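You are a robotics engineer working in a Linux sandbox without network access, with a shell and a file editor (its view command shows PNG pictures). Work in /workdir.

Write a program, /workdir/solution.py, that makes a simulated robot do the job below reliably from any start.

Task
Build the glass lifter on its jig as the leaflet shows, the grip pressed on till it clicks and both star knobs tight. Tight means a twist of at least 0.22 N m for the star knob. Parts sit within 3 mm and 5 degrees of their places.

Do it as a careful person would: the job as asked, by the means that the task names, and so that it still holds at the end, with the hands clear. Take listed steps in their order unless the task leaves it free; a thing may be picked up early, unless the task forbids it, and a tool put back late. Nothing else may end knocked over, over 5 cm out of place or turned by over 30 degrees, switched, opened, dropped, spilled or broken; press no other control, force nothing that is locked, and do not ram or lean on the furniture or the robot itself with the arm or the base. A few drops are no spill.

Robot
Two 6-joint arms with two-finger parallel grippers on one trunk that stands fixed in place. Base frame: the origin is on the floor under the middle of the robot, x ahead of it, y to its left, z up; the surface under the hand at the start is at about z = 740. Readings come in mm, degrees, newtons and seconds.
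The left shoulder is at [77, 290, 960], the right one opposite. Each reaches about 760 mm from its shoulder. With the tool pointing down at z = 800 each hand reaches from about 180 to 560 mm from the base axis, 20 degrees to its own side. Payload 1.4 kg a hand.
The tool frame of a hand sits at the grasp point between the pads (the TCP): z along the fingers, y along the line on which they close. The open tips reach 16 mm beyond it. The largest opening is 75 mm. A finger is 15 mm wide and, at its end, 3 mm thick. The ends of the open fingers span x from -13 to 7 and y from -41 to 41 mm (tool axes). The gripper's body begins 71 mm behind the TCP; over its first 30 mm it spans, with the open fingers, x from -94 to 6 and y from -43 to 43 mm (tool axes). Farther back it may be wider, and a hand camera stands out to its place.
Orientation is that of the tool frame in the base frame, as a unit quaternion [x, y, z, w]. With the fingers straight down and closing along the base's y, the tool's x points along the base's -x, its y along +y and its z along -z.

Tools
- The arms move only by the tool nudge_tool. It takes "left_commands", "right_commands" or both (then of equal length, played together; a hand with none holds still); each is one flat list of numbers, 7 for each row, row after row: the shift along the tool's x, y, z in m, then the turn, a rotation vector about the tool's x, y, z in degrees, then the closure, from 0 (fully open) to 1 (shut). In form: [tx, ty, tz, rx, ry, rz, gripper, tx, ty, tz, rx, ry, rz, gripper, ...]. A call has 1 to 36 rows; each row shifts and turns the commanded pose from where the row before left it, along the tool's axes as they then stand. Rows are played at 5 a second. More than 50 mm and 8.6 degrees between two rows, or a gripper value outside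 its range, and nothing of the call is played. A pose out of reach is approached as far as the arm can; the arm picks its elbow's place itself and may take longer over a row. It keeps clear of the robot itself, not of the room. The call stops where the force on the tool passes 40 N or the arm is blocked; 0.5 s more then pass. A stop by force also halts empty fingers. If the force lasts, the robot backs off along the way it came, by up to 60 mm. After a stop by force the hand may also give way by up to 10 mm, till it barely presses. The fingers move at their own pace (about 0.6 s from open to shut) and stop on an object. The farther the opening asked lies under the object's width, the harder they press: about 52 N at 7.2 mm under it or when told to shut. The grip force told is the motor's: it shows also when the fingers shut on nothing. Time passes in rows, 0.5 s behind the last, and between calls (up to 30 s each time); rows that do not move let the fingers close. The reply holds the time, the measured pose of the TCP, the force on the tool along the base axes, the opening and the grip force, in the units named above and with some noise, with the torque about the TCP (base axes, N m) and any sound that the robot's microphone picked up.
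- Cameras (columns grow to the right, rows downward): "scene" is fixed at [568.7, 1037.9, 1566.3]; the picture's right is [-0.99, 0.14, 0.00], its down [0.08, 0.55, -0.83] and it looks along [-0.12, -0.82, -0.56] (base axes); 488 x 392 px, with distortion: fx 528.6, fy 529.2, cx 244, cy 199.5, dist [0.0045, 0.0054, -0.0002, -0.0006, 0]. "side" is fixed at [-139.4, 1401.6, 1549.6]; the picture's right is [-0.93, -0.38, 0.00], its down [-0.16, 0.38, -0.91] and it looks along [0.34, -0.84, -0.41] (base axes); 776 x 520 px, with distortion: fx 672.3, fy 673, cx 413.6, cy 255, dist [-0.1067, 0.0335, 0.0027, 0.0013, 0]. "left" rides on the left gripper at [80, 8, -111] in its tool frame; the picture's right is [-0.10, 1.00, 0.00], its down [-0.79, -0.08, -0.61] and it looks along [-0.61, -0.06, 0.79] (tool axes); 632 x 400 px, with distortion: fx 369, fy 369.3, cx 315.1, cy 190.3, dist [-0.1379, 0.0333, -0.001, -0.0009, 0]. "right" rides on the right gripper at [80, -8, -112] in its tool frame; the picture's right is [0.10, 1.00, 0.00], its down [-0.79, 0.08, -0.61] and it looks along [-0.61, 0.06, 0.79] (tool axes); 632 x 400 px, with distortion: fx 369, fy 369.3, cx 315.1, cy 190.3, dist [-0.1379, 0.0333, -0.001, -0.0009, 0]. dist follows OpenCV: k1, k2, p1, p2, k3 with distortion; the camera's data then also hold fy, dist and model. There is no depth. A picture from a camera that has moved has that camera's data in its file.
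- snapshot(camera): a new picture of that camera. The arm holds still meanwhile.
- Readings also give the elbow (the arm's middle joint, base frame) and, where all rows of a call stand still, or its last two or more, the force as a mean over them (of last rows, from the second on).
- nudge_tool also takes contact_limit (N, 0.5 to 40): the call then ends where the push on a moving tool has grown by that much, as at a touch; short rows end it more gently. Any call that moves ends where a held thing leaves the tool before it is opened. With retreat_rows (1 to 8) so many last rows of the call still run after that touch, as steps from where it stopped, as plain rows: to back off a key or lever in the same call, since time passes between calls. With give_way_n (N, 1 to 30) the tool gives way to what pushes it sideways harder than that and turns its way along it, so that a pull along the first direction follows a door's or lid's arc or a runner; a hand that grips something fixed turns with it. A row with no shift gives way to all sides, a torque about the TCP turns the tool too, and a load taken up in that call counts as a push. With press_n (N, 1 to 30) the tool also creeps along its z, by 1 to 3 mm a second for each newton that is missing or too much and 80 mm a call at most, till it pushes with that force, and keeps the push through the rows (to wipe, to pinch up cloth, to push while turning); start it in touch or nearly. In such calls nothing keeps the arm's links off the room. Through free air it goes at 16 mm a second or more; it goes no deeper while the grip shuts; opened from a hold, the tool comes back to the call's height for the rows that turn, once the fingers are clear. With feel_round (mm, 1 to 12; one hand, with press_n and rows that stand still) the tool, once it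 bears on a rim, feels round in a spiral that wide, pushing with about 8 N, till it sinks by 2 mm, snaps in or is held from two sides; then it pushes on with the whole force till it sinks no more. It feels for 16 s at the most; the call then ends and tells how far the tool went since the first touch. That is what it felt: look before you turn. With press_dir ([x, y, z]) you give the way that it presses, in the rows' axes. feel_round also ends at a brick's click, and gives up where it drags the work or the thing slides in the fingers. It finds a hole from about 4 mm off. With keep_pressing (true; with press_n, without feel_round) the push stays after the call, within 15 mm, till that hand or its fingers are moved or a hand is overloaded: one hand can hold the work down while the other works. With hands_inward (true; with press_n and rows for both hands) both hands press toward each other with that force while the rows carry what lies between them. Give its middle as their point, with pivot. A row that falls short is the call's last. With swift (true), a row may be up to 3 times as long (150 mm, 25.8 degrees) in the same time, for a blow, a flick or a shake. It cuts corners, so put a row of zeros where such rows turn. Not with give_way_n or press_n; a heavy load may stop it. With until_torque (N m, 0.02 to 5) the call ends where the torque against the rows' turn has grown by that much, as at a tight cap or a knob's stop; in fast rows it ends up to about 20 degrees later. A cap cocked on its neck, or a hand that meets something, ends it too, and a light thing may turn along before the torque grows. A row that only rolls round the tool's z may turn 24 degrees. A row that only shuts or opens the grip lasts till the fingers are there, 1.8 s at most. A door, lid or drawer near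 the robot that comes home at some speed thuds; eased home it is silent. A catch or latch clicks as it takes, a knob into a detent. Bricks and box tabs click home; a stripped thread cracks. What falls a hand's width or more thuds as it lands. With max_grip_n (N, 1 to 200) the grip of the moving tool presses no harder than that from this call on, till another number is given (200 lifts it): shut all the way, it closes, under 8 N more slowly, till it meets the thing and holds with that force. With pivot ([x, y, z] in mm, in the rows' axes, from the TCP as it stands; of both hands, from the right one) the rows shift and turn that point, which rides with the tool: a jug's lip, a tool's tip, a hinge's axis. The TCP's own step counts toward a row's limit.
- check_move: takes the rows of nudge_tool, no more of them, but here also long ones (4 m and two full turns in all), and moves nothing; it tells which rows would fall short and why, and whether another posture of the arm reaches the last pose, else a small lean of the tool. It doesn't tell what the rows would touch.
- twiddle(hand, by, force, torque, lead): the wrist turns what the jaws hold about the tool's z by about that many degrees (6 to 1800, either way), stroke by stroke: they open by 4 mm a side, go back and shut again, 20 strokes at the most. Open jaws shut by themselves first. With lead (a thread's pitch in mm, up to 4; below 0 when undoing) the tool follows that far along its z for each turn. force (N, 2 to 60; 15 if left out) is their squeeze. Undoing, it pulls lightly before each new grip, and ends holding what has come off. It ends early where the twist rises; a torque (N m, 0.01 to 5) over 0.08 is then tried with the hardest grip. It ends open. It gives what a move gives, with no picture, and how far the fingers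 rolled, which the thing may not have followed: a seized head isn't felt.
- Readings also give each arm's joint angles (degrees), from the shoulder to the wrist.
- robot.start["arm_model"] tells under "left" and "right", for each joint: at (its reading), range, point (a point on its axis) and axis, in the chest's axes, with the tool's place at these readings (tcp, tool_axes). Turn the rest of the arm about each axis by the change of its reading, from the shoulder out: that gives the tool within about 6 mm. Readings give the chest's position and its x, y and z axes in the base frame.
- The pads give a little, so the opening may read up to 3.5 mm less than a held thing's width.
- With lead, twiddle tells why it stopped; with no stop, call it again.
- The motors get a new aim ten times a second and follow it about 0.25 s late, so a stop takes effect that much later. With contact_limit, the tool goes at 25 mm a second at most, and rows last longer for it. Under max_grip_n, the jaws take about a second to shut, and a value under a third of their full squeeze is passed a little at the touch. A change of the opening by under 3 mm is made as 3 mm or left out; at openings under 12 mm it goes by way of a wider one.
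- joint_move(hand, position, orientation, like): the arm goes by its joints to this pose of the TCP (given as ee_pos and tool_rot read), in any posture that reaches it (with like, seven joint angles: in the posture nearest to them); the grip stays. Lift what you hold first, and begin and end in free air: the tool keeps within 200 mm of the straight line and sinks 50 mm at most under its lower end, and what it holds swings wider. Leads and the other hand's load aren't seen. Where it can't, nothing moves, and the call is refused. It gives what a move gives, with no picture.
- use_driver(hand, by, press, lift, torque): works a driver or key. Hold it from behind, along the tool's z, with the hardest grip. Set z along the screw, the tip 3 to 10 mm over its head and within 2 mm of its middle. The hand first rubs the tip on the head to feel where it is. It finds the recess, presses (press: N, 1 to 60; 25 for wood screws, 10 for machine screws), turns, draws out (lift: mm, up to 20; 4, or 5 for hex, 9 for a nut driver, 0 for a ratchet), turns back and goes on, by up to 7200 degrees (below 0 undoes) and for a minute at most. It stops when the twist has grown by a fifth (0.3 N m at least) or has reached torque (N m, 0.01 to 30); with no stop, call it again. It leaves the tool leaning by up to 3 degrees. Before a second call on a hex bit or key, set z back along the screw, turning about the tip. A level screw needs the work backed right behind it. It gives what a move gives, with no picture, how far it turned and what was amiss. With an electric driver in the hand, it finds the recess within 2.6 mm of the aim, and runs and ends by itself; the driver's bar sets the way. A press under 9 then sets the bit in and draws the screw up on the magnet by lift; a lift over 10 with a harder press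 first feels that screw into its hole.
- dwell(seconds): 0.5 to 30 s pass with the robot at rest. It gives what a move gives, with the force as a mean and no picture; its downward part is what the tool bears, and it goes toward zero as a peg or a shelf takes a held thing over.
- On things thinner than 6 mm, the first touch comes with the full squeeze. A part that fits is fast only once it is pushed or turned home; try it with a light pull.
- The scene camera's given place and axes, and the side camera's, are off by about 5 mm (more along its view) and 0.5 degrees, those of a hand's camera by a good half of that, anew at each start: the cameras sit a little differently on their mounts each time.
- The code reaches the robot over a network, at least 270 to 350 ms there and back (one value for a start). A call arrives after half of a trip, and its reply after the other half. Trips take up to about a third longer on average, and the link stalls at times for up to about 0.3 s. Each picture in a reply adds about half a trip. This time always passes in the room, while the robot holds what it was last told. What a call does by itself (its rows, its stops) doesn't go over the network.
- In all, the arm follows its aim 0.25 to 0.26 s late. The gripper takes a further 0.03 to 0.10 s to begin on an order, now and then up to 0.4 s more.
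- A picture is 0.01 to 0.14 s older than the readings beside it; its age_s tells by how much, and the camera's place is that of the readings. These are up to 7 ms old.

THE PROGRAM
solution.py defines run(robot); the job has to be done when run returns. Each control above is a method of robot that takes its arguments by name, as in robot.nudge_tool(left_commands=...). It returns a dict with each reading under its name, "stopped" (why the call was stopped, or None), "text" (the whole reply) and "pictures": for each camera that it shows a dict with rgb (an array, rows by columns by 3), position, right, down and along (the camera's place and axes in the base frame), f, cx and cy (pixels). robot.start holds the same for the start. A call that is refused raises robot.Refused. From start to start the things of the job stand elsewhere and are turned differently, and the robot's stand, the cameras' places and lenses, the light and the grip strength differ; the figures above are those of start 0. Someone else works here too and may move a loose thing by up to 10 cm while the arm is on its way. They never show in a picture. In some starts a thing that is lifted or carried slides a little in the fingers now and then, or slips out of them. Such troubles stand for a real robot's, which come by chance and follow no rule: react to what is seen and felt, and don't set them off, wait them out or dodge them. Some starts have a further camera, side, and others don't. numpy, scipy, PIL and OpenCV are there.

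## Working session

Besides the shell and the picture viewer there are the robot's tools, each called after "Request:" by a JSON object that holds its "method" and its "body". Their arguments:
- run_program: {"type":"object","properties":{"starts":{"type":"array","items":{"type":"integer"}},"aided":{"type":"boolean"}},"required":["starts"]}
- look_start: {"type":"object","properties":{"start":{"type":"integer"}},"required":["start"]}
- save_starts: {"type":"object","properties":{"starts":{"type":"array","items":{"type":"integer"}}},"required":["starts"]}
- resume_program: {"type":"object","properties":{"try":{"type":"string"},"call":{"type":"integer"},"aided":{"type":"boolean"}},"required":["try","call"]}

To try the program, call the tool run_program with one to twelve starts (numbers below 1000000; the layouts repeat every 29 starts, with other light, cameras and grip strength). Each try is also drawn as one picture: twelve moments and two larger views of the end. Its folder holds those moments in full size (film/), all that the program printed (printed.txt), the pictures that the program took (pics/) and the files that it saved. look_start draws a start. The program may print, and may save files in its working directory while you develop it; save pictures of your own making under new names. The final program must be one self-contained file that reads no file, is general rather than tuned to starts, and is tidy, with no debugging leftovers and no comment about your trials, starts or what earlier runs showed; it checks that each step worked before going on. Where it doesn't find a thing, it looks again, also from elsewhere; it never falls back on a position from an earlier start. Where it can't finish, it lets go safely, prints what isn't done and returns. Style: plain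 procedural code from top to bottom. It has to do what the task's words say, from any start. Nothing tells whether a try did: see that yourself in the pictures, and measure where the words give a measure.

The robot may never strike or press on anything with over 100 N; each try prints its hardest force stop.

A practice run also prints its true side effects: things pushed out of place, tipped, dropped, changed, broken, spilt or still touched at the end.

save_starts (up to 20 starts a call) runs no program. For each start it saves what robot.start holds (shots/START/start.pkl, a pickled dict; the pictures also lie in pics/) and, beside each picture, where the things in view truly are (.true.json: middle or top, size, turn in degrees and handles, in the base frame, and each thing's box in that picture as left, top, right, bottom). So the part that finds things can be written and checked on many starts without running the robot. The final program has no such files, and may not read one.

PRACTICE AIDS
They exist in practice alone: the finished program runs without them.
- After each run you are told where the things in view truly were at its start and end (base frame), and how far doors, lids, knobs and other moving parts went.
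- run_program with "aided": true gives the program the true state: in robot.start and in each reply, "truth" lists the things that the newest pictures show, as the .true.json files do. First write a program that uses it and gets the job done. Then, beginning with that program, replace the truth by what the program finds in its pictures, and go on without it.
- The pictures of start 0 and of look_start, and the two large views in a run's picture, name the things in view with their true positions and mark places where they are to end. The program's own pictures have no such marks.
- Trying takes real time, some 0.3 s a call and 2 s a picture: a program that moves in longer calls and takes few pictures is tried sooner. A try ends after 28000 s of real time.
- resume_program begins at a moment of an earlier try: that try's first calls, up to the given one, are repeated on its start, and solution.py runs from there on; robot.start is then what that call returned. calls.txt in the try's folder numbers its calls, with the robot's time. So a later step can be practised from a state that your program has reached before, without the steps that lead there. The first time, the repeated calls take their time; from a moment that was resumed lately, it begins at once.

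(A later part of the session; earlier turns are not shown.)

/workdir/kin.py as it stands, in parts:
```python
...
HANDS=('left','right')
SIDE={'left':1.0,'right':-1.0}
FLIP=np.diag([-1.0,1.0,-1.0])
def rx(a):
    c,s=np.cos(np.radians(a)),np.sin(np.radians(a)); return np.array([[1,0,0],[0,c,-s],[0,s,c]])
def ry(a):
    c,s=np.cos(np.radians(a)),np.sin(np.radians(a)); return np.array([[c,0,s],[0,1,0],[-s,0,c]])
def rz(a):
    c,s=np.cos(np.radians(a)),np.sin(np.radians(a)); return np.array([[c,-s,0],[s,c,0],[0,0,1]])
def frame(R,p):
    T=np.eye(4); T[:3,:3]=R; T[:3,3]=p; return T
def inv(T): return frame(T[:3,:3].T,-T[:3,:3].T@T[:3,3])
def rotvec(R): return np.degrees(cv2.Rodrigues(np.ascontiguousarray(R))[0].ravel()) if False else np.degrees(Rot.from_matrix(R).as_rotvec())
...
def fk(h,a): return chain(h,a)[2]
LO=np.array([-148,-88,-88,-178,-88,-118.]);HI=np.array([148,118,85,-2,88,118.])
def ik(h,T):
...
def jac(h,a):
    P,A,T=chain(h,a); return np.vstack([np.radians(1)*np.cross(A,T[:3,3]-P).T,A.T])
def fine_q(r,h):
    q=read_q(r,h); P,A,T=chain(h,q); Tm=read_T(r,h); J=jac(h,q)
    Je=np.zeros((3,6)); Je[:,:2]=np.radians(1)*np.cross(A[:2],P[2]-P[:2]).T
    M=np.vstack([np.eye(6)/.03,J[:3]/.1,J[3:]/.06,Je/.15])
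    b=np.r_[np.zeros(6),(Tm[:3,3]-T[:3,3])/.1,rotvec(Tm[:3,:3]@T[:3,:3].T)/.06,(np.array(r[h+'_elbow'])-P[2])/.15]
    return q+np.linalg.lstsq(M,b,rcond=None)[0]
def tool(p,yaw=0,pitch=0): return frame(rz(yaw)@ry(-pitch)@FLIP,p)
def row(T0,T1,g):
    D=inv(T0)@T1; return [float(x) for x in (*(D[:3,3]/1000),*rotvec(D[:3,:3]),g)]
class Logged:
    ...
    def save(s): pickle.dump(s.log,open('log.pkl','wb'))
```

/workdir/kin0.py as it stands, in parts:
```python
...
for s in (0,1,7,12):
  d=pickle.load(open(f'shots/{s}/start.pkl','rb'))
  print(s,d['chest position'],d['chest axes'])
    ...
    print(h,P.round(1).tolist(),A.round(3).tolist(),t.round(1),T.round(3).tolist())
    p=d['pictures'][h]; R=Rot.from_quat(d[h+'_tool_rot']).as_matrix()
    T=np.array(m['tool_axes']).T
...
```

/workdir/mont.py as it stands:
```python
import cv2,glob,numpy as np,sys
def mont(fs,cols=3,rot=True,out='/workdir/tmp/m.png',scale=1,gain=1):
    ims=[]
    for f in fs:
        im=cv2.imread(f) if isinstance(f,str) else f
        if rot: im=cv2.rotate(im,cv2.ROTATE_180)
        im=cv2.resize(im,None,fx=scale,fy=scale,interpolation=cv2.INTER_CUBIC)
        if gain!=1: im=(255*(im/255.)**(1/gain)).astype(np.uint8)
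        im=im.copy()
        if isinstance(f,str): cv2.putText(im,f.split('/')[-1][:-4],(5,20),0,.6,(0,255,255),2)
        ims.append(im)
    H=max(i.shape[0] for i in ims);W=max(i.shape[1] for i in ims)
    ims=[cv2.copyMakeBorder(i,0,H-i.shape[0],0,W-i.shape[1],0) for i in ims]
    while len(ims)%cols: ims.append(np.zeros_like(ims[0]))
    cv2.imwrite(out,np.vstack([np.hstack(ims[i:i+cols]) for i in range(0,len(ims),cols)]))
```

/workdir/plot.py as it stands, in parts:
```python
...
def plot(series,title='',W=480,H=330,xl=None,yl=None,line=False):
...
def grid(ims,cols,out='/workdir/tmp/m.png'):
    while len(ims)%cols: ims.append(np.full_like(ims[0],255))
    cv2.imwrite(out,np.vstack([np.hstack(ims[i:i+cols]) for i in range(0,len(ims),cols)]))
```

View /workdir/tmp/m.png

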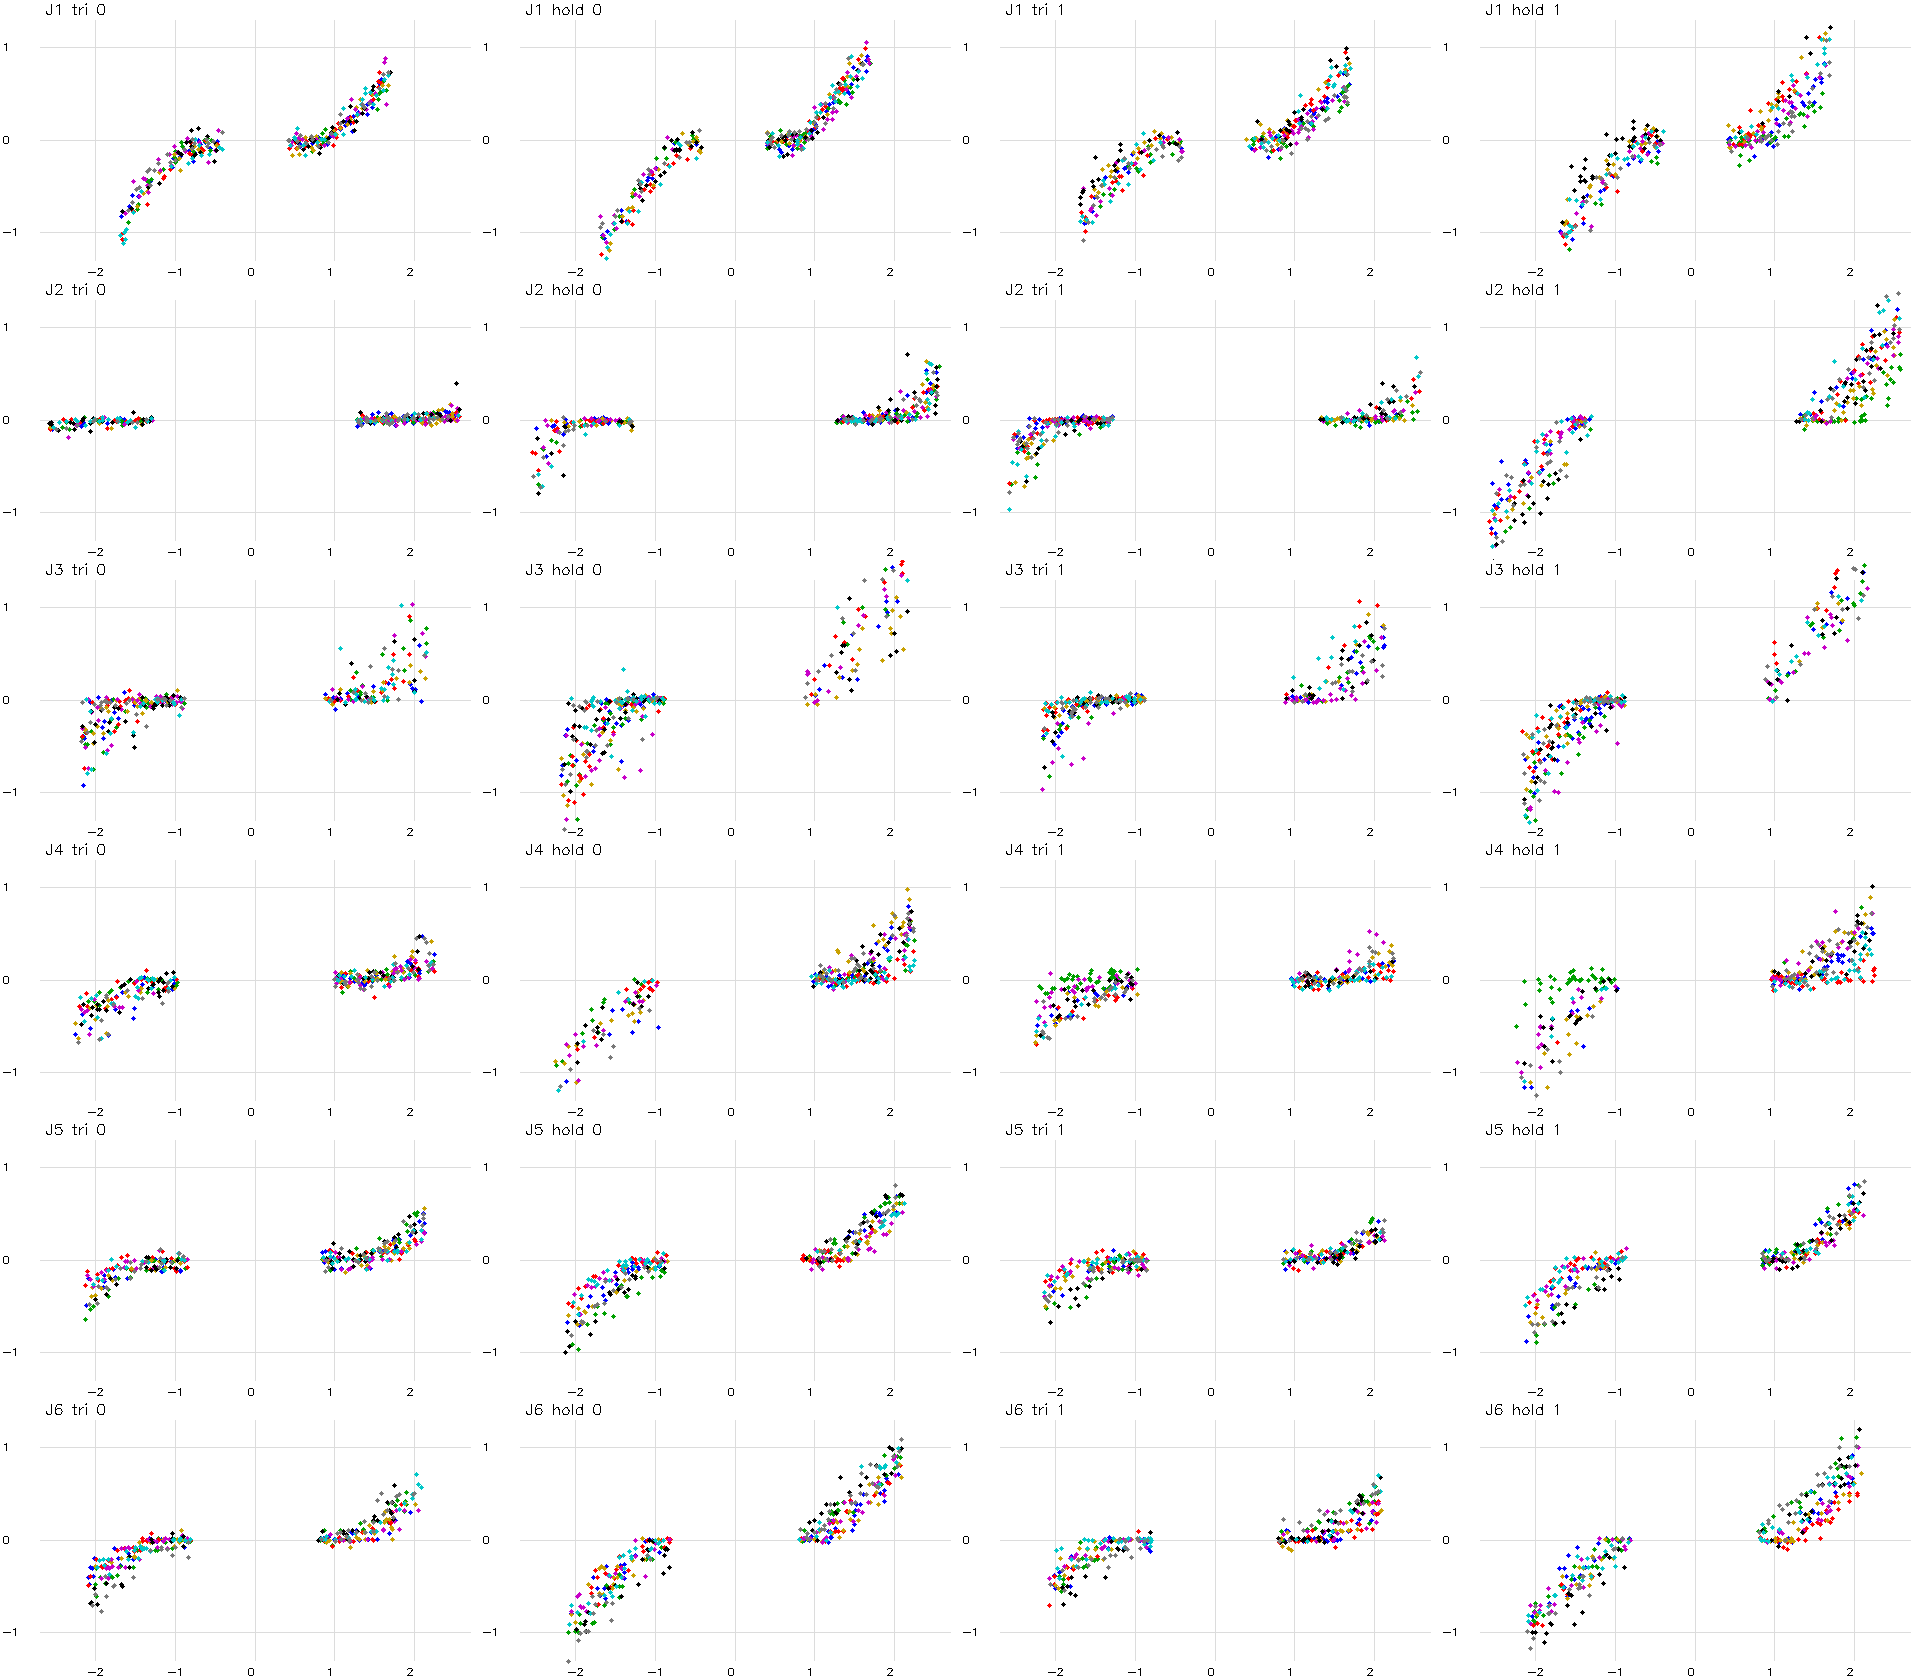

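```bash
cd /workdir; cat > vis.py <<'EOF'
def cam_T(p): return frame(Rot.from_matrix(np.array([p['right'],p['down'],p['along']]).T).as_matrix(),p['position'])
def project(p,X):
    z=np.maximum(X[...,2],1e-3); x=X[...,0]/z; y=X[...,1]/z; k1,k2,p1,p2,k3=p['dist']
    r2=np.minimum(x*x+y*y,2.5); k=1+r2*(k1+r2*(k2+r2*k3))
    return np.stack([p['f']*(x*k+2*p1*x*y+p2*(r2+2*x*x))+p['cx'],p['fy']*(y*k+p1*(r2+2*y*y)+2*p2*x*y)+p['cy']],-1)
def apply(T,X): return np.asarray(X,float)@T[:3,:3].T+T[:3,3]
def rays(p,uv):
    K=np.array([[p['f'],0,p['cx']],[0,p['fy'],p['cy']],[0,0,1]])
    xy=cv2.undistortPointsIter(np.asarray(uv,float).reshape(-1,1,2),K,np.array(p['dist'],float),None,None,(3,30,1e-9)).reshape(-1,2)
    return np.c_[xy,np.ones(len(xy))]
def on_plane(p,C,uv,z):
    d=rays(p,uv)@C[:3,:3].T; return C[:3,3]+d*((z-C[2,3])/d[:,2])[:,None]
def top_view(p,C,z,x0,x1,y0,y1,res=1.0):
    X,Y=np.meshgrid(np.arange(x1,x0,-res),np.arange(y1,y0,-res),indexing='ij')
    uv=project(p,apply(inv(C),np.stack([X,Y,0*X+z],-1))).astype(np.float32)
    return cv2.remap(p['rgb'],uv[...,0],uv[...,1],cv2.INTER_CUBIC)
EOF
cat > t1.py <<'EOF'
exec(open('kin.py').read());exec(open('vis.py').read())
from mont import mont
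ims=[]
for s in range(20):
    d=pickle.load(open(f'shots/{s}/start.pkl','rb'))
    p=d['pictures']['scene']; im=top_view(p,cam_T(p),752,100,900,-750,550,2.)
    hsv=cv2.cvtColor(im,cv2.COLOR_RGB2HSV)
    m=((hsv[...,0]>=11)&(hsv[...,0]<=21)&(hsv[...,1]>60)&(hsv[...,1]<175)&(hsv[...,2]>140)).astype(np.uint8)
    m[:150]=0; m[:,:100]=0; m[:,520:]=0
    m=cv2.morphologyEx(cv2.morphologyEx(m,cv2.MORPH_CLOSE,np.ones((3,3))),cv2.MORPH_OPEN,np.ones((15,15)))
    c=max(cv2.findContours(m,0,2)[0],key=cv2.contourArea); r=cv2.minAreaRect(c)
    x,y=900-2*r[0][1],550-2*r[0][0]
    print(s,round(x),round(y),np.array(r[1])*2,round(r[2],1),'reach L',round(np.hypot(x-60,y+120-300)),'R',round(np.hypot(x-60,y-120+300)),'mid',round(np.hypot(x-60,y+300)))
    im=im[...,::-1].copy(); cv2.polylines(im,[cv2.boxPoints(r).astype(int)],True,(0,0,255))
    for b in (300,-300):
        for rr in (490,550): cv2.circle(im,((550-b)//2,(900-60)//2),rr//2,(0,255,0))
    cv2.putText(im,str(s),(5,25),0,1,(0,255,255),2); ims.append(im)
mont(ims,cols=4,rot=False,scale=.75)
EOF
python3 t1.py
```

```text
0 508 -41 [386.33 117.75] 0.4 reach L 500 R 469 mid 517
1 393 -16 [118. 384.] 90.0 reach L 386 R 371 mid 438
2 409 -179 [119.39 386.97] 89.5 reach L 501 R 349 mid 370
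3 506 17 [390.69 122.52] 0.4 reach L 475 R 488 mid 547
4 464 -32 [120. 392.] 90.0 reach L 456 R 430 mid 485
5 459 -121 [119.59 382.33] 89.5 reach L 500 R 404 mid 438
6 460 -128 [115.66 363.67] 89.4 reach L 505 R 403 mid 435
7 551 -70 [ 98. 388.] 90.0 reach L 551 R 503 mid 542
8 472 -190 [124. 204.] 90.0 reach L 554 R 412 mid 426
9 410 -73 [116. 386.] 90.0 reach L 432 R 366 mid 417
10 453 -79 [118. 390.] 90.0 reach L 471 R 406 mid 451
11 520 -150 [120. 224.] 90.0 reach L 566 R 461 mid 484
12 463 -86 [117.7  388.25] 89.3 reach L 482 R 414 mid 456
13 414 -115 [116. 366.] 90.0 reach L 461 R 360 mid 399
14 510 -143 [120. 394.] 90.0 reach L 554 R 452 mid 477
15 449 -127 [386. 118.] -0.0 reach L 496 R 393 mid 426
16 531 -77 [119.73 388.9 ] 89.0 reach L 537 R 483 mid 522
17 517 23 [114. 350.] 90.0 reach L 483 R 500 mid 560
18 504 -142 [119.56 388.29] 89.6 reach L 549 R 446 mid 472
19 548 -83 [104. 390.] 90.0 reach L 554 R 498 mid 534
```

View /workdir/tmp/m.png

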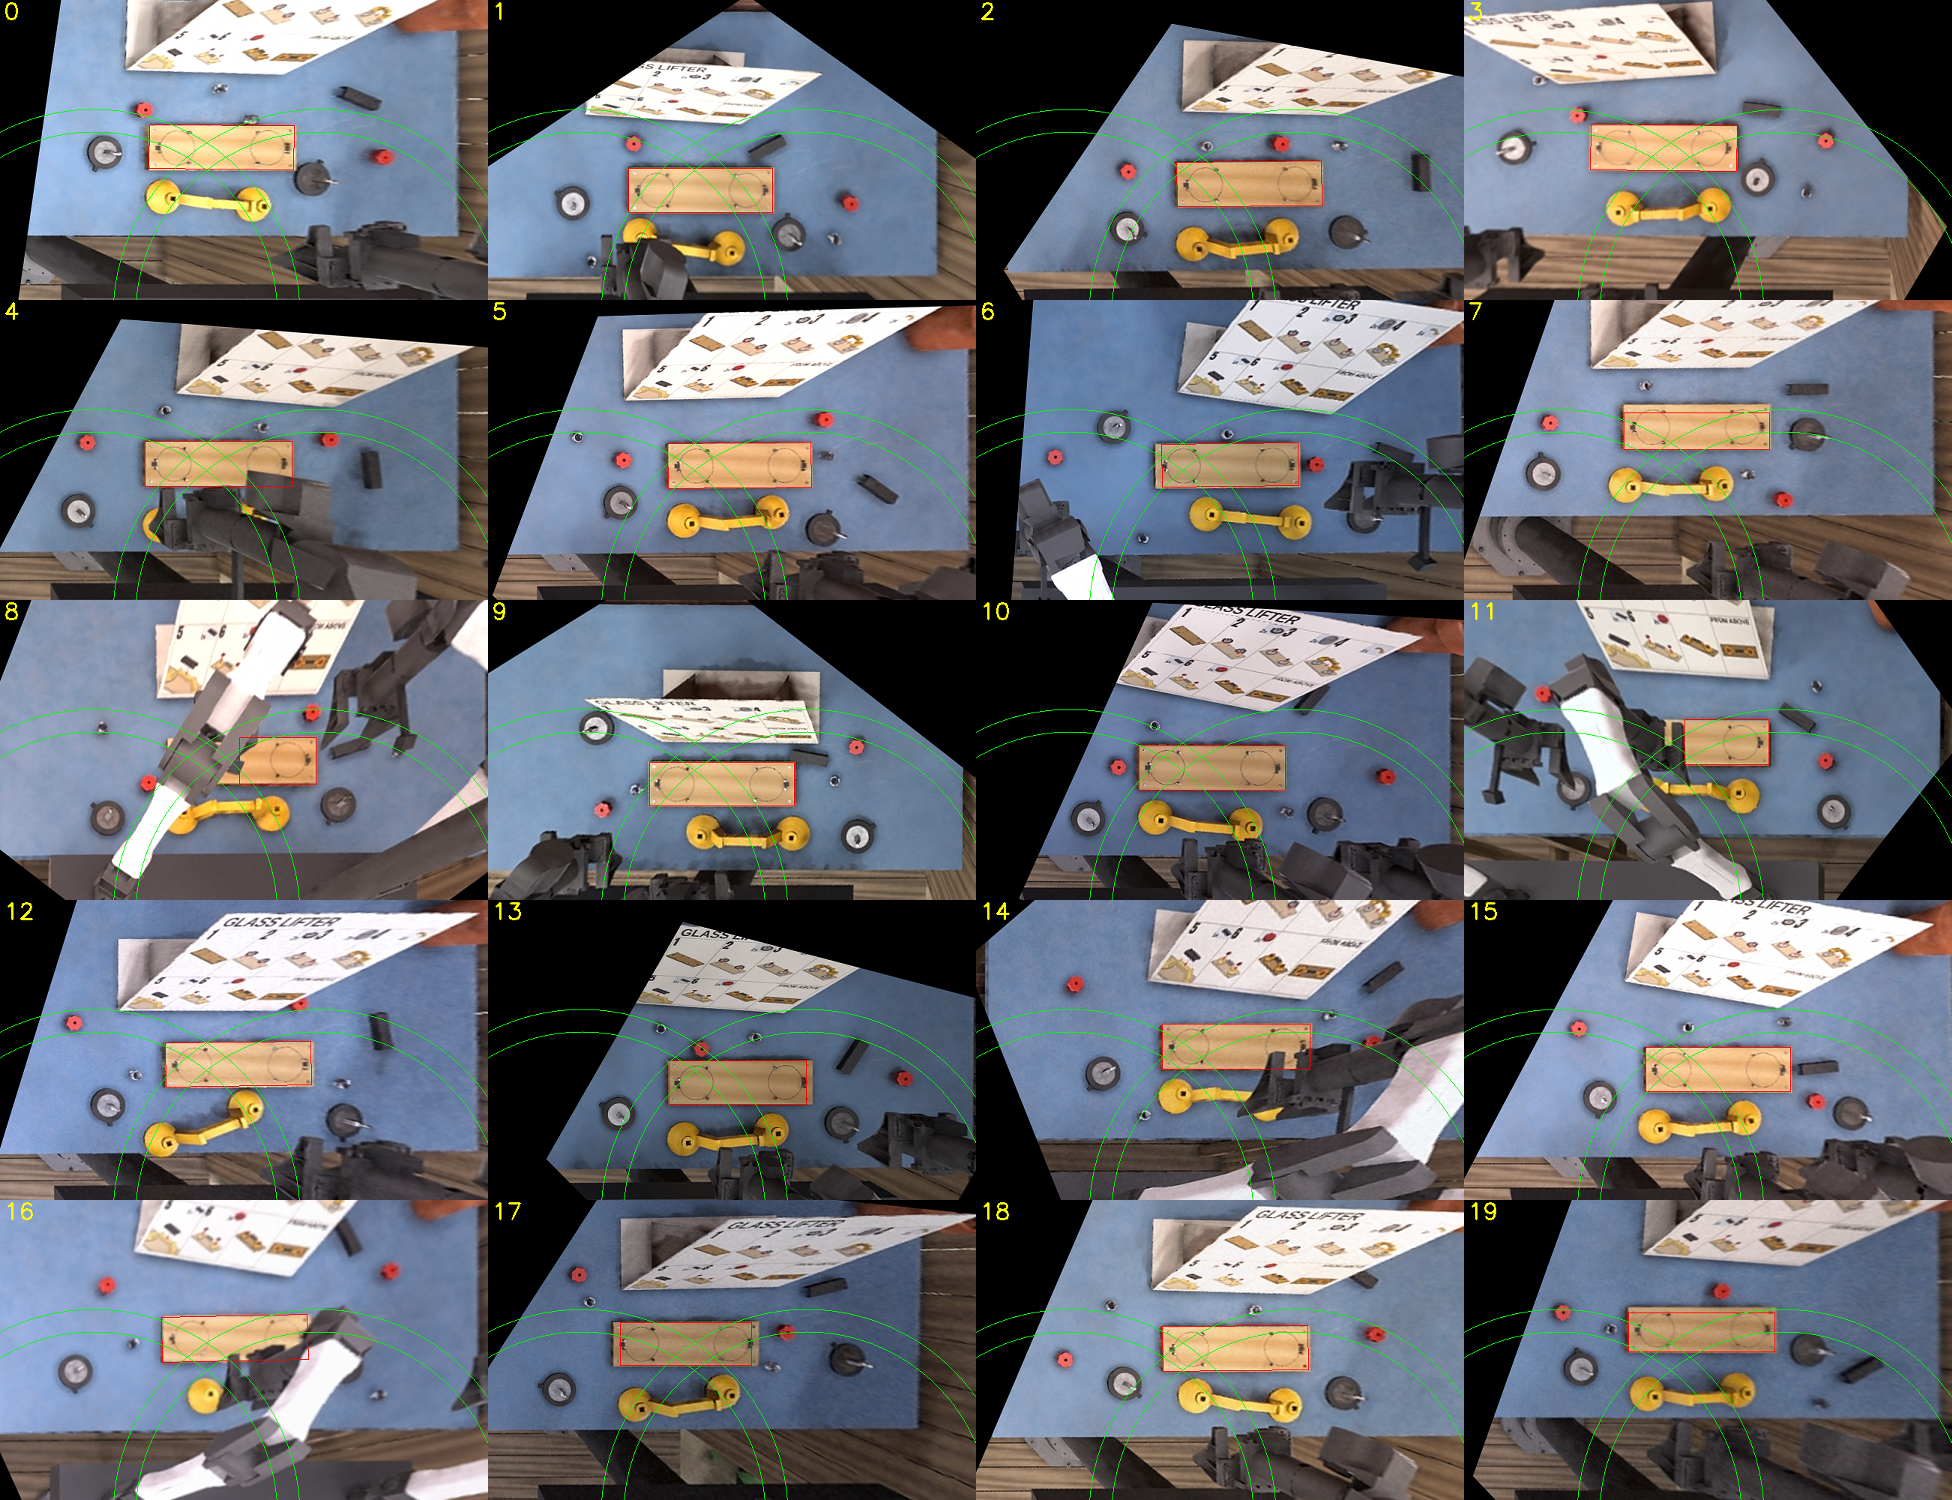

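```bash
cd /workdir; python3 -c "
exec(open('kin.py').read())
from plot import *
ims=[]
Ds=[pickle.load(open(f'runs/004_start{s}/data.pkl','rb')) for s in (0,3,7)]
for j in range(6):
  S=[]
  for D in Ds:
    for h in HANDS:
        E=np.array([c[h]-q[h] for _,n,c,q,r in D])
        tau=np.array([-jac(h,q[h]).T@np.r_[np.array(r[h+'_force'])/1000/np.radians(1),r[h+'_ft_torque']] for _,n,c,q,r in D])
        S.append((E[:,j],tau[:,j])); k=np.polyfit(E[:,j],tau[:,j],1); print(j,h,k*[57.3,1],np.std(np.polyval(k,E[:,j])-tau[:,j]).round(3))
  ims.append(plot(S,f'J{j+1}'))
grid(ims,3)
"
```

```text
0 left [8.55 0.02] 0.177
0 right [7.53 0.03] 0.168
0 left [13.61  0.01] 0.175
0 right [8.4  0.03] 0.15
0 left [9.9  0.02] 0.157
0 right [5.33 0.05] 0.155
1 left [-8.94 -0.09] 0.214
1 right [-5.93 -0.12] 0.211
1 left [-6.75 -0.1 ] 0.197
1 right [-8.64 -0.14] 0.208
1 left [-6.08 -0.09] 0.195
1 right [-9.36 -0.13] 0.2
2 left [32.53  0.08] 0.269
2 right [31.36  0.02] 0.276
2 left [34.49  0.07] 0.249
2 right [35.71  0.06] 0.251
2 left [31.32  0.05] 0.24
2 right [31.87  0.03] 0.308
3 left [-19.72  -0.01] 0.192
3 right [-17.93  -0.06] 0.199
3 left [-17.77  -0.05] 0.212
3 right [-22.52  -0.01] 0.204
3 left [-17.75  -0.02] 0.19
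3 right [-19.39  -0.03] 0.213
4 left [3.56 0.  ] 0.089
4 right [3.39 0.  ] 0.094
4 left [ 3.37 -0.01] 0.087
4 right [2.22 0.01] 0.081
4 left [ 3.17 -0.  ] 0.079
4 right [3.25 0.01] 0.078
5 left [ 0.87 -0.  ] 0.03
5 right [ 0.55 -0.  ] 0.03
5 left [0.51 0.  ] 0.029
5 right [ 0.94 -0.  ] 0.031
5 left [ 0.72 -0.  ] 0.028
5 right [ 0.63 -0.  ] 0.03
```

View /workdir/tmp/m.png

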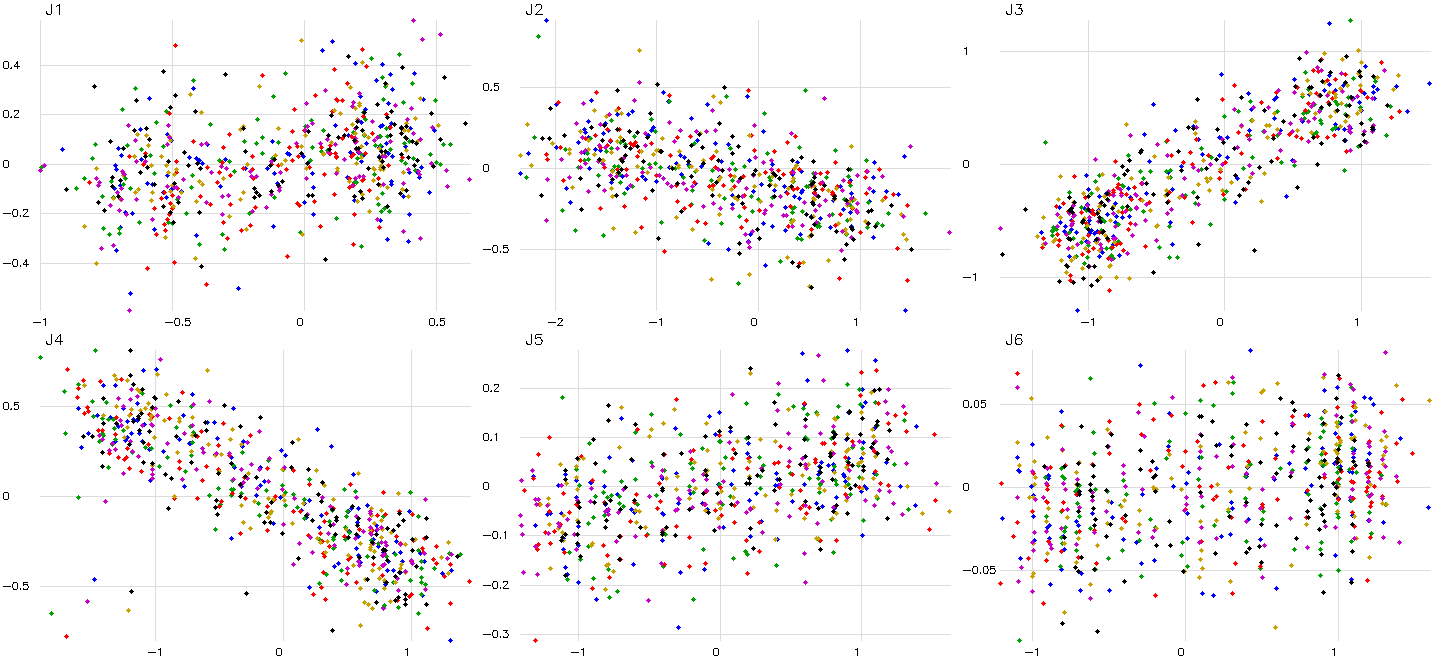

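```bash
cd /workdir; cat > solution.py <<'EOF'
exec(open('/workdir/kin.py').read());exec(open('/workdir/vis.py').read())
def run(robot):
    robot=Logged(robot); rng=np.random.default_rng(int(robot.start['left_ee_pos'][0]*10))
    p=robot.start['pictures']['scene']; im=top_view(p,cam_T(p),752,100,900,-750,550,2.)
    hsv=cv2.cvtColor(im,cv2.COLOR_RGB2HSV)
    m=((hsv[...,0]>=11)&(hsv[...,0]<=21)&(hsv[...,1]>60)&(hsv[...,1]<175)&(hsv[...,2]>140)).astype(np.uint8)
    m[:150]=0; m[:,:100]=0; m[:,520:]=0
    m=cv2.morphologyEx(cv2.morphologyEx(m,cv2.MORPH_CLOSE,np.ones((3,3))),cv2.MORPH_OPEN,np.ones((15,15)))
    c=max(cv2.findContours(m,0,2)[0],key=cv2.contourArea); r=cv2.minAreaRect(c)
    J=np.array([900-2*r[0][1],550-2*r[0][0],752]); print(J)
    cmd={}
    def park(h):
        T=tool([230,520*SIDE[h],930],40*SIDE[h])
        robot.joint_move(hand=h,position=T[:3,3].tolist(),orientation=Rot.from_matrix(T[:3,:3]).as_quat().tolist())
        cmd[h]=ik(h,T)
    for h in HANDS: park(h)
    pts=np.array([[0,40,16],[0,-40,16],[-94,43,-71],[-94,-43,-71],[110,0,-125],[-110,0,-200],[-44,60,-200],[-44,-60,-200.]])
    def ok(h,q):
        if q is None or (q<LO+4).any() or (q>HI-4).any() or q[2]<-60: return False
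        X=apply(fk(h,q),pts)
        return (X[:,2]>820).all() and (X[:,0]<J[0]+75+.65*(X[:,2]-740)).all() and (X[:,0]>190).all()
    for h in HANDS:
        T=tool([330,250*SIDE[h],930]); q=ik(h,T)
        def go(q,g):
            n=int(np.ceil(np.abs(q-cmd[h]).max()/4.0))+1
            Ts=[fk(h,x) for x in np.linspace(cmd[h],q,n+1)]
            rows=[row(Ts[i],Ts[i+1],g) for i in range(n)]+[[0]*6+[g]]*2
            for i in range(0,len(rows),36): r=robot.nudge_tool(**{h+'_commands':sum(rows[i:i+36],[])})
            cmd[h]=q; return r
        go(q,0)
        for i in range(36):
            for _ in range(100000):
                R=rz(rng.uniform(-130,130))@ry(-rng.uniform(-15,40))@rx(rng.normal()*8)@FLIP
                a=np.radians(rng.uniform(24,30))
                p=J+[0,rng.uniform(-140,140),0]-R@(np.array([80,0,-111])+rng.uniform(215,400)*np.array([-np.sin(a),0,np.cos(a)]))
                q=ik(h,frame(R,p))
                if ok(h,q) and np.abs(q-cmd[h]).max()<100 and all(ok(h,x) for x in np.linspace(cmd[h],q,12)[1:]): break
            else: continue
            try: r=go(q,1.0*(i%4==3))
            except robot.Refused as e:
                print('refused',e); continue
            e=fine_q(r,h)-q
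            if np.abs(e).max()>4: print(h,i,e,r['stopped'])
            robot.snapshot(camera=h)
        go(ik(h,T),0); park(h)
    robot.save()
EOF
```

```text
(no output)
```

Request:
{"method": "run_program", "body": {"starts": [1,5,10,12,15,0], "aided": true}}

```text
start 1: the program ran to its end; ended at 373 s after 152 calls; force stops 0; side effects: none; picture: runs/006_start1/film.png
truly, at the start (base frame, mm): suction pad middle [370.0, 319.0, 763.0], turned 58.0 degrees; coil spring middle [212.0, 264.0, 747.0], turned -41.0 degrees; suction pad middle [288.0, -269.0, 763.0], turned 2.0 degrees; coil spring middle [272.0, -393.0, 747.0], turned 162.0 degrees; lifter body middle [263.0, 14.0, 766.0], turned -99.0 degrees; handle grip middle [516.0, -210.0, 747.0], turned 118.0 degrees; star knob middle [531.0, 153.0, 749.0], turned -173.0 degrees; star knob middle [370.0, -429.0, 749.0], turned 107.0 degrees; leaflet middle [690.0, 65.0, 873.0], turned -94.0 degrees
truly, at the end (base frame, mm): suction pad middle [370.0, 319.0, 763.0], turned 58.0 degrees; coil spring middle [212.0, 264.0, 747.0], turned -41.0 degrees; suction pad middle [288.0, -269.0, 763.0], turned 2.0 degrees; coil spring middle [272.0, -393.0, 747.0], turned 162.0 degrees; lifter body middle [263.0, 14.0, 766.0], turned -99.0 degrees; handle grip middle [516.0, -210.0, 747.0], turned 118.0 degrees; star knob middle [531.0, 153.0, 749.0], turned -173.0 degrees; star knob middle [370.0, -429.0, 749.0], turned 107.0 degrees
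[393. -16. 752.]

start 5: the program ran to its end; ended at 350 s after 152 calls; force stops 0; side effects: none; picture: runs/006_start5/film.png
truly, at the start (base frame, mm): suction pad middle [351.0, 194.0, 763.0], turned 135.0 degrees; coil spring middle [534.0, 307.0, 747.0], turned -175.0 degrees; suction pad middle [283.0, -368.0, 763.0], turned -22.0 degrees; coil spring middle [480.0, -370.0, 747.0], turned 65.0 degrees; lifter body middle [316.0, -105.0, 766.0], turned -85.0 degrees; handle grip middle [387.0, -514.0, 747.0], turned -125.0 degrees; star knob middle [473.0, 188.0, 749.0], turned 52.0 degrees; star knob middle [578.0, -356.0, 749.0], turned 79.0 degrees
truly, at the end (base frame, mm): suction pad middle [351.0, 194.0, 763.0], turned 135.0 degrees; coil spring middle [534.0, 307.0, 747.0], turned -175.0 degrees; suction pad middle [283.0, -368.0, 763.0], turned -22.0 degrees; coil spring middle [480.0, -370.0, 747.0], turned 65.0 degrees; lifter body middle [316.0, -105.0, 766.0], turned -85.0 degrees; handle grip middle [387.0, -514.0, 747.0], turned -125.0 degrees; star knob middle [473.0, 188.0, 749.0], turned 52.0 degrees; star knob middle [578.0, -356.0, 749.0], turned 79.0 degrees
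[ 459.16 -120.71  752.  ]

start 10: the program ran to its end; ended at 367 s after 152 calls; force stops 0; side effects: none; picture: runs/006_start10/film.png
truly, at the start (base frame, mm): suction pad middle [320.0, 242.0, 763.0], turned -34.0 degrees; coil spring middle [566.0, 73.0, 747.0], turned 112.0 degrees; suction pad middle [325.0, -383.0, 763.0], turned 154.0 degrees; coil spring middle [337.0, -282.0, 747.0], turned -72.0 degrees; lifter body middle [310.0, -54.0, 766.0], turned -95.0 degrees; handle grip middle [641.0, -349.0, 747.0], turned -41.0 degrees; star knob middle [456.0, 171.0, 749.0], turned -86.0 degrees; star knob middle [434.0, -537.0, 749.0], turned 147.0 degrees
truly, at the end (base frame, mm): suction pad middle [320.0, 242.0, 763.0], turned -34.0 degrees; coil spring middle [566.0, 73.0, 747.0], turned 112.0 degrees; suction pad middle [325.0, -383.0, 763.0], turned 154.0 degrees; coil spring middle [337.0, -282.0, 747.0], turned -72.0 degrees; lifter body middle [327.0, 25.0, 766.0], turned -95.0 degrees; handle grip middle [641.0, -349.0, 747.0], turned -41.0 degrees; star knob middle [456.0, 171.0, 749.0], turned -86.0 degrees; star knob middle [434.0, -537.0, 749.0], turned 147.0 degrees
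[453. -79. 752.]

start 12: the program ran to its end; ended at 373 s after 152 calls; force stops 0; side effects: none; picture: runs/006_start12/film.png
truly, at the start (base frame, mm): suction pad middle [341.0, 263.0, 763.0], turned -172.0 degrees; coil spring middle [429.0, 193.0, 747.0], turned -74.0 degrees; suction pad middle [295.0, -366.0, 763.0], turned 178.0 degrees; coil spring middle [402.0, -357.0, 747.0], turned 7.0 degrees; lifter body middle [296.0, 8.0, 766.0], turned 111.0 degrees; handle grip middle [540.0, -460.0, 747.0], turned 9.0 degrees; star knob middle [571.0, 358.0, 749.0], turned 138.0 degrees; star knob middle [616.0, -234.0, 749.0], turned -6.0 degrees; leaflet middle [697.0, 23.0, 873.0], turned -91.0 degrees
truly, at the end (base frame, mm): suction pad middle [341.0, 263.0, 763.0], turned -172.0 degrees; coil spring middle [429.0, 193.0, 747.0], turned -74.0 degrees; suction pad middle [295.0, -366.0, 763.0], turned 178.0 degrees; coil spring middle [402.0, -357.0, 747.0], turned 7.0 degrees; lifter body middle [296.0, 8.0, 766.0], turned 111.0 degrees; handle grip middle [540.0, -460.0, 747.0], turned 9.0 degrees; star knob middle [571.0, 358.0, 749.0], turned 138.0 degrees; star knob middle [616.0, -234.0, 749.0], turned -6.0 degrees
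[462.71 -85.63 752.  ]

start 15: the program ran to its end; ended at 360 s after 152 calls; force stops 0; side effects: none; picture: runs/006_start15/film.png
truly, at the start (base frame, mm): suction pad middle [372.0, 185.0, 763.0], turned 174.0 degrees; coil spring middle [568.0, -50.0, 747.0], turned 178.0 degrees; suction pad middle [335.0, -498.0, 763.0], turned -102.0 degrees; coil spring middle [584.0, -314.0, 747.0], turned -116.0 degrees; lifter body middle [312.0, -85.0, 766.0], turned -85.0 degrees; handle grip middle [459.0, -402.0, 747.0], turned 96.0 degrees; star knob middle [564.0, 245.0, 749.0], turned -93.0 degrees; star knob middle [371.0, -389.0, 749.0], turned 86.0 degrees
truly, at the end (base frame, mm): suction pad middle [372.0, 185.0, 763.0], turned 174.0 degrees; coil spring middle [568.0, -50.0, 747.0], turned 178.0 degrees; suction pad middle [335.0, -498.0, 763.0], turned -102.0 degrees; coil spring middle [584.0, -314.0, 747.0], turned -116.0 degrees; lifter body middle [312.0, -85.0, 766.0], turned -85.0 degrees; handle grip middle [459.0, -402.0, 747.0], turned 96.0 degrees; star knob middle [564.0, 245.0, 749.0], turned -93.0 degrees; star knob middle [371.0, -389.0, 749.0], turned 86.0 degrees
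[ 449. -127.  752.]

start 0: the program ran to its end; ended at 377 s after 152 calls; force stops 0; side effects: none; picture: runs/006_start0/film.png
truly, at the start (base frame, mm): suction pad middle [486.0, 279.0, 763.0], turned 152.0 degrees; coil spring middle [663.0, -29.0, 747.0], turned 39.0 degrees; suction pad middle [426.0, -283.0, 763.0], turned -28.0 degrees; coil spring middle [581.0, -114.0, 747.0], turned 134.0 degrees; lifter body middle [362.0, -1.0, 766.0], turned -95.0 degrees; handle grip middle [637.0, -402.0, 747.0], turned 67.0 degrees; star knob middle [606.0, 180.0, 749.0], turned -167.0 degrees; star knob middle [481.0, -453.0, 749.0], turned 27.0 degrees
truly, at the end (base frame, mm): suction pad middle [486.0, 279.0, 763.0], turned 152.0 degrees; coil spring middle [663.0, -29.0, 747.0], turned 39.0 degrees; suction pad middle [426.0, -283.0, 763.0], turned -28.0 degrees; coil spring middle [581.0, -114.0, 747.0], turned 134.0 degrees; lifter body middle [334.0, -63.0, 766.0], turned -93.0 degrees; handle grip middle [637.0, -402.0, 747.0], turned 67.0 degrees; star knob middle [606.0, 180.0, 749.0], turned -167.0 degrees; star knob middle [481.0, -453.0, 749.0], turned 27.0 degrees
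[507.87 -41.22 752.  ]
```

```bash
cd /workdir; ls runs; du -sh runs; df -h .
```

```text
002_start1
003_start1
004_start0
004_start3
004_start7
005_start0
005_start10
005_start3
005_start7
006_start0
006_start1
006_start10
006_start12
006_start15
006_start5
600M	runs
Filesystem      Size  Used Avail Use% Mounted on
/dev/vda        252G  2.1G   80G   3% /
```

```bash
cd /workdir; cat > data.py <<'EOF'
exec(open('/workdir/kin.py').read());exec(open('/workdir/vis.py').read())
from mont import mont
from plot import plot,grid
def shots(run):
    L=pickle.load(open(f'/workdir/runs/{run}/log.pkl','rb')); out=[]; last=L[0][2]
    for n,k,r in L[1:]:
        if 'left_ee_pos' in r: last=r
        if n=='snapshot':
            h=k['camera']; p=r['pictures'][h]; out.append(dict(h=h,p=p,r=last,truth=r.get('truth'),q=fine_q(last,h) if h in HANDS else None))
    return out
EOF
python3 -c "
exec(open('data.py').read())
S=shots('006_start10')
print(S[0]['p'].keys(),S[0]['truth'])
M=[inv(fk(s['h'],s['q']))@cam_T(s['p']) for s in S]
for h in HANDS:
  m=[x for x,s in zip(M,S) if s['h']==h]
  print(np.mean([x[:3,3] for x in m],0),np.std([x[:3,3] for x in m],0),np.std([rotvec(x[:3,:3]) for x in m],0))
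mont([s['p']['rgb'][...,::-1] for s in S[::3]],cols=4,scale=.75)
mont([top_view(s['p'],cam_T(s['p']),752,353,553,-79-240,-79+240)[...,::-1] for s in S[::2]],cols=4,rot=False,out='tmp/m2.png')
"
```

```text
dict_keys(['position', 'right', 'down', 'along', 'f', 'cx', 'cy', 'fy', 'dist', 'model', 'age_s', 'rgb']) [{'name': 'suction pad', 'centre': [320.0, 242.0, 763.0], 'size': [103.0, 90.0, 47.0], 'yaw': -34.0, 'tilt': 0, 'foot_top_z': [740.0, 787.0]}, {'name': 'coil spring', 'centre': [566.0, 73.0, 747.0], 'size': [25.0, 25.0, 14.0], 'yaw': 112.0, 'tilt': 0, 'foot_top_z': [740.0, 754.0]}, {'name': 'suction pad', 'centre': [325.0, -383.0, 763.0], 'size': [103.0, 90.0, 47.0], 'yaw': 154.0, 'tilt': 0, 'foot_top_z': [740.0, 787.0]}, {'name': 'coil spring', 'centre': [337.0, -282.0, 747.0], 'size': [25.0, 25.0, 14.0], 'yaw': -72.0, 'tilt': 0, 'foot_top_z': [740.0, 754.0]}, {'name': 'lifter body', 'centre': [310.0, -54.0, 766.0], 'size': [332.0, 92.0, 52.0], 'yaw': -95.0, 'tilt': 0, 'foot_top_z': [740.0, 792.0]}, {'name': 'handle grip', 'centre': [641.0, -349.0, 747.0], 'size': [99.0, 29.0, 14.0], 'yaw': -41.0, 'tilt': 0, 'foot_top_z': [740.0, 754.0]}, {'name': 'star knob', 'centre': [456.0, 171.0, 749.0], 'size': [42.0, 41.0, 18.0], 'yaw': -86.0, 'tilt': 0, 'foot_top_z': [740.0, 758.0]}, {'name': 'star knob', 'centre': [434.0, -537.0, 749.0], 'size': [42.0, 41.0, 18.0], 'yaw': 147.0, 'tilt': 0, 'foot_top_z': [740.0, 758.0]}, {'name': 'leaflet', 'centre': [736.0, -40.0, 873.0], 'size': [420.0, 193.0, 265.0], 'yaw': -101.0, 'tilt': 0, 'foot_top_z': [740.0, 1005.0]}]
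[  80.07    8.23 -111.96] [0.39 0.36 0.33] [0.05 0.06 0.09]
[  79.88   -7.55 -111.28] [0.46 0.39 0.25] [0.06 0.05 0.05]
```

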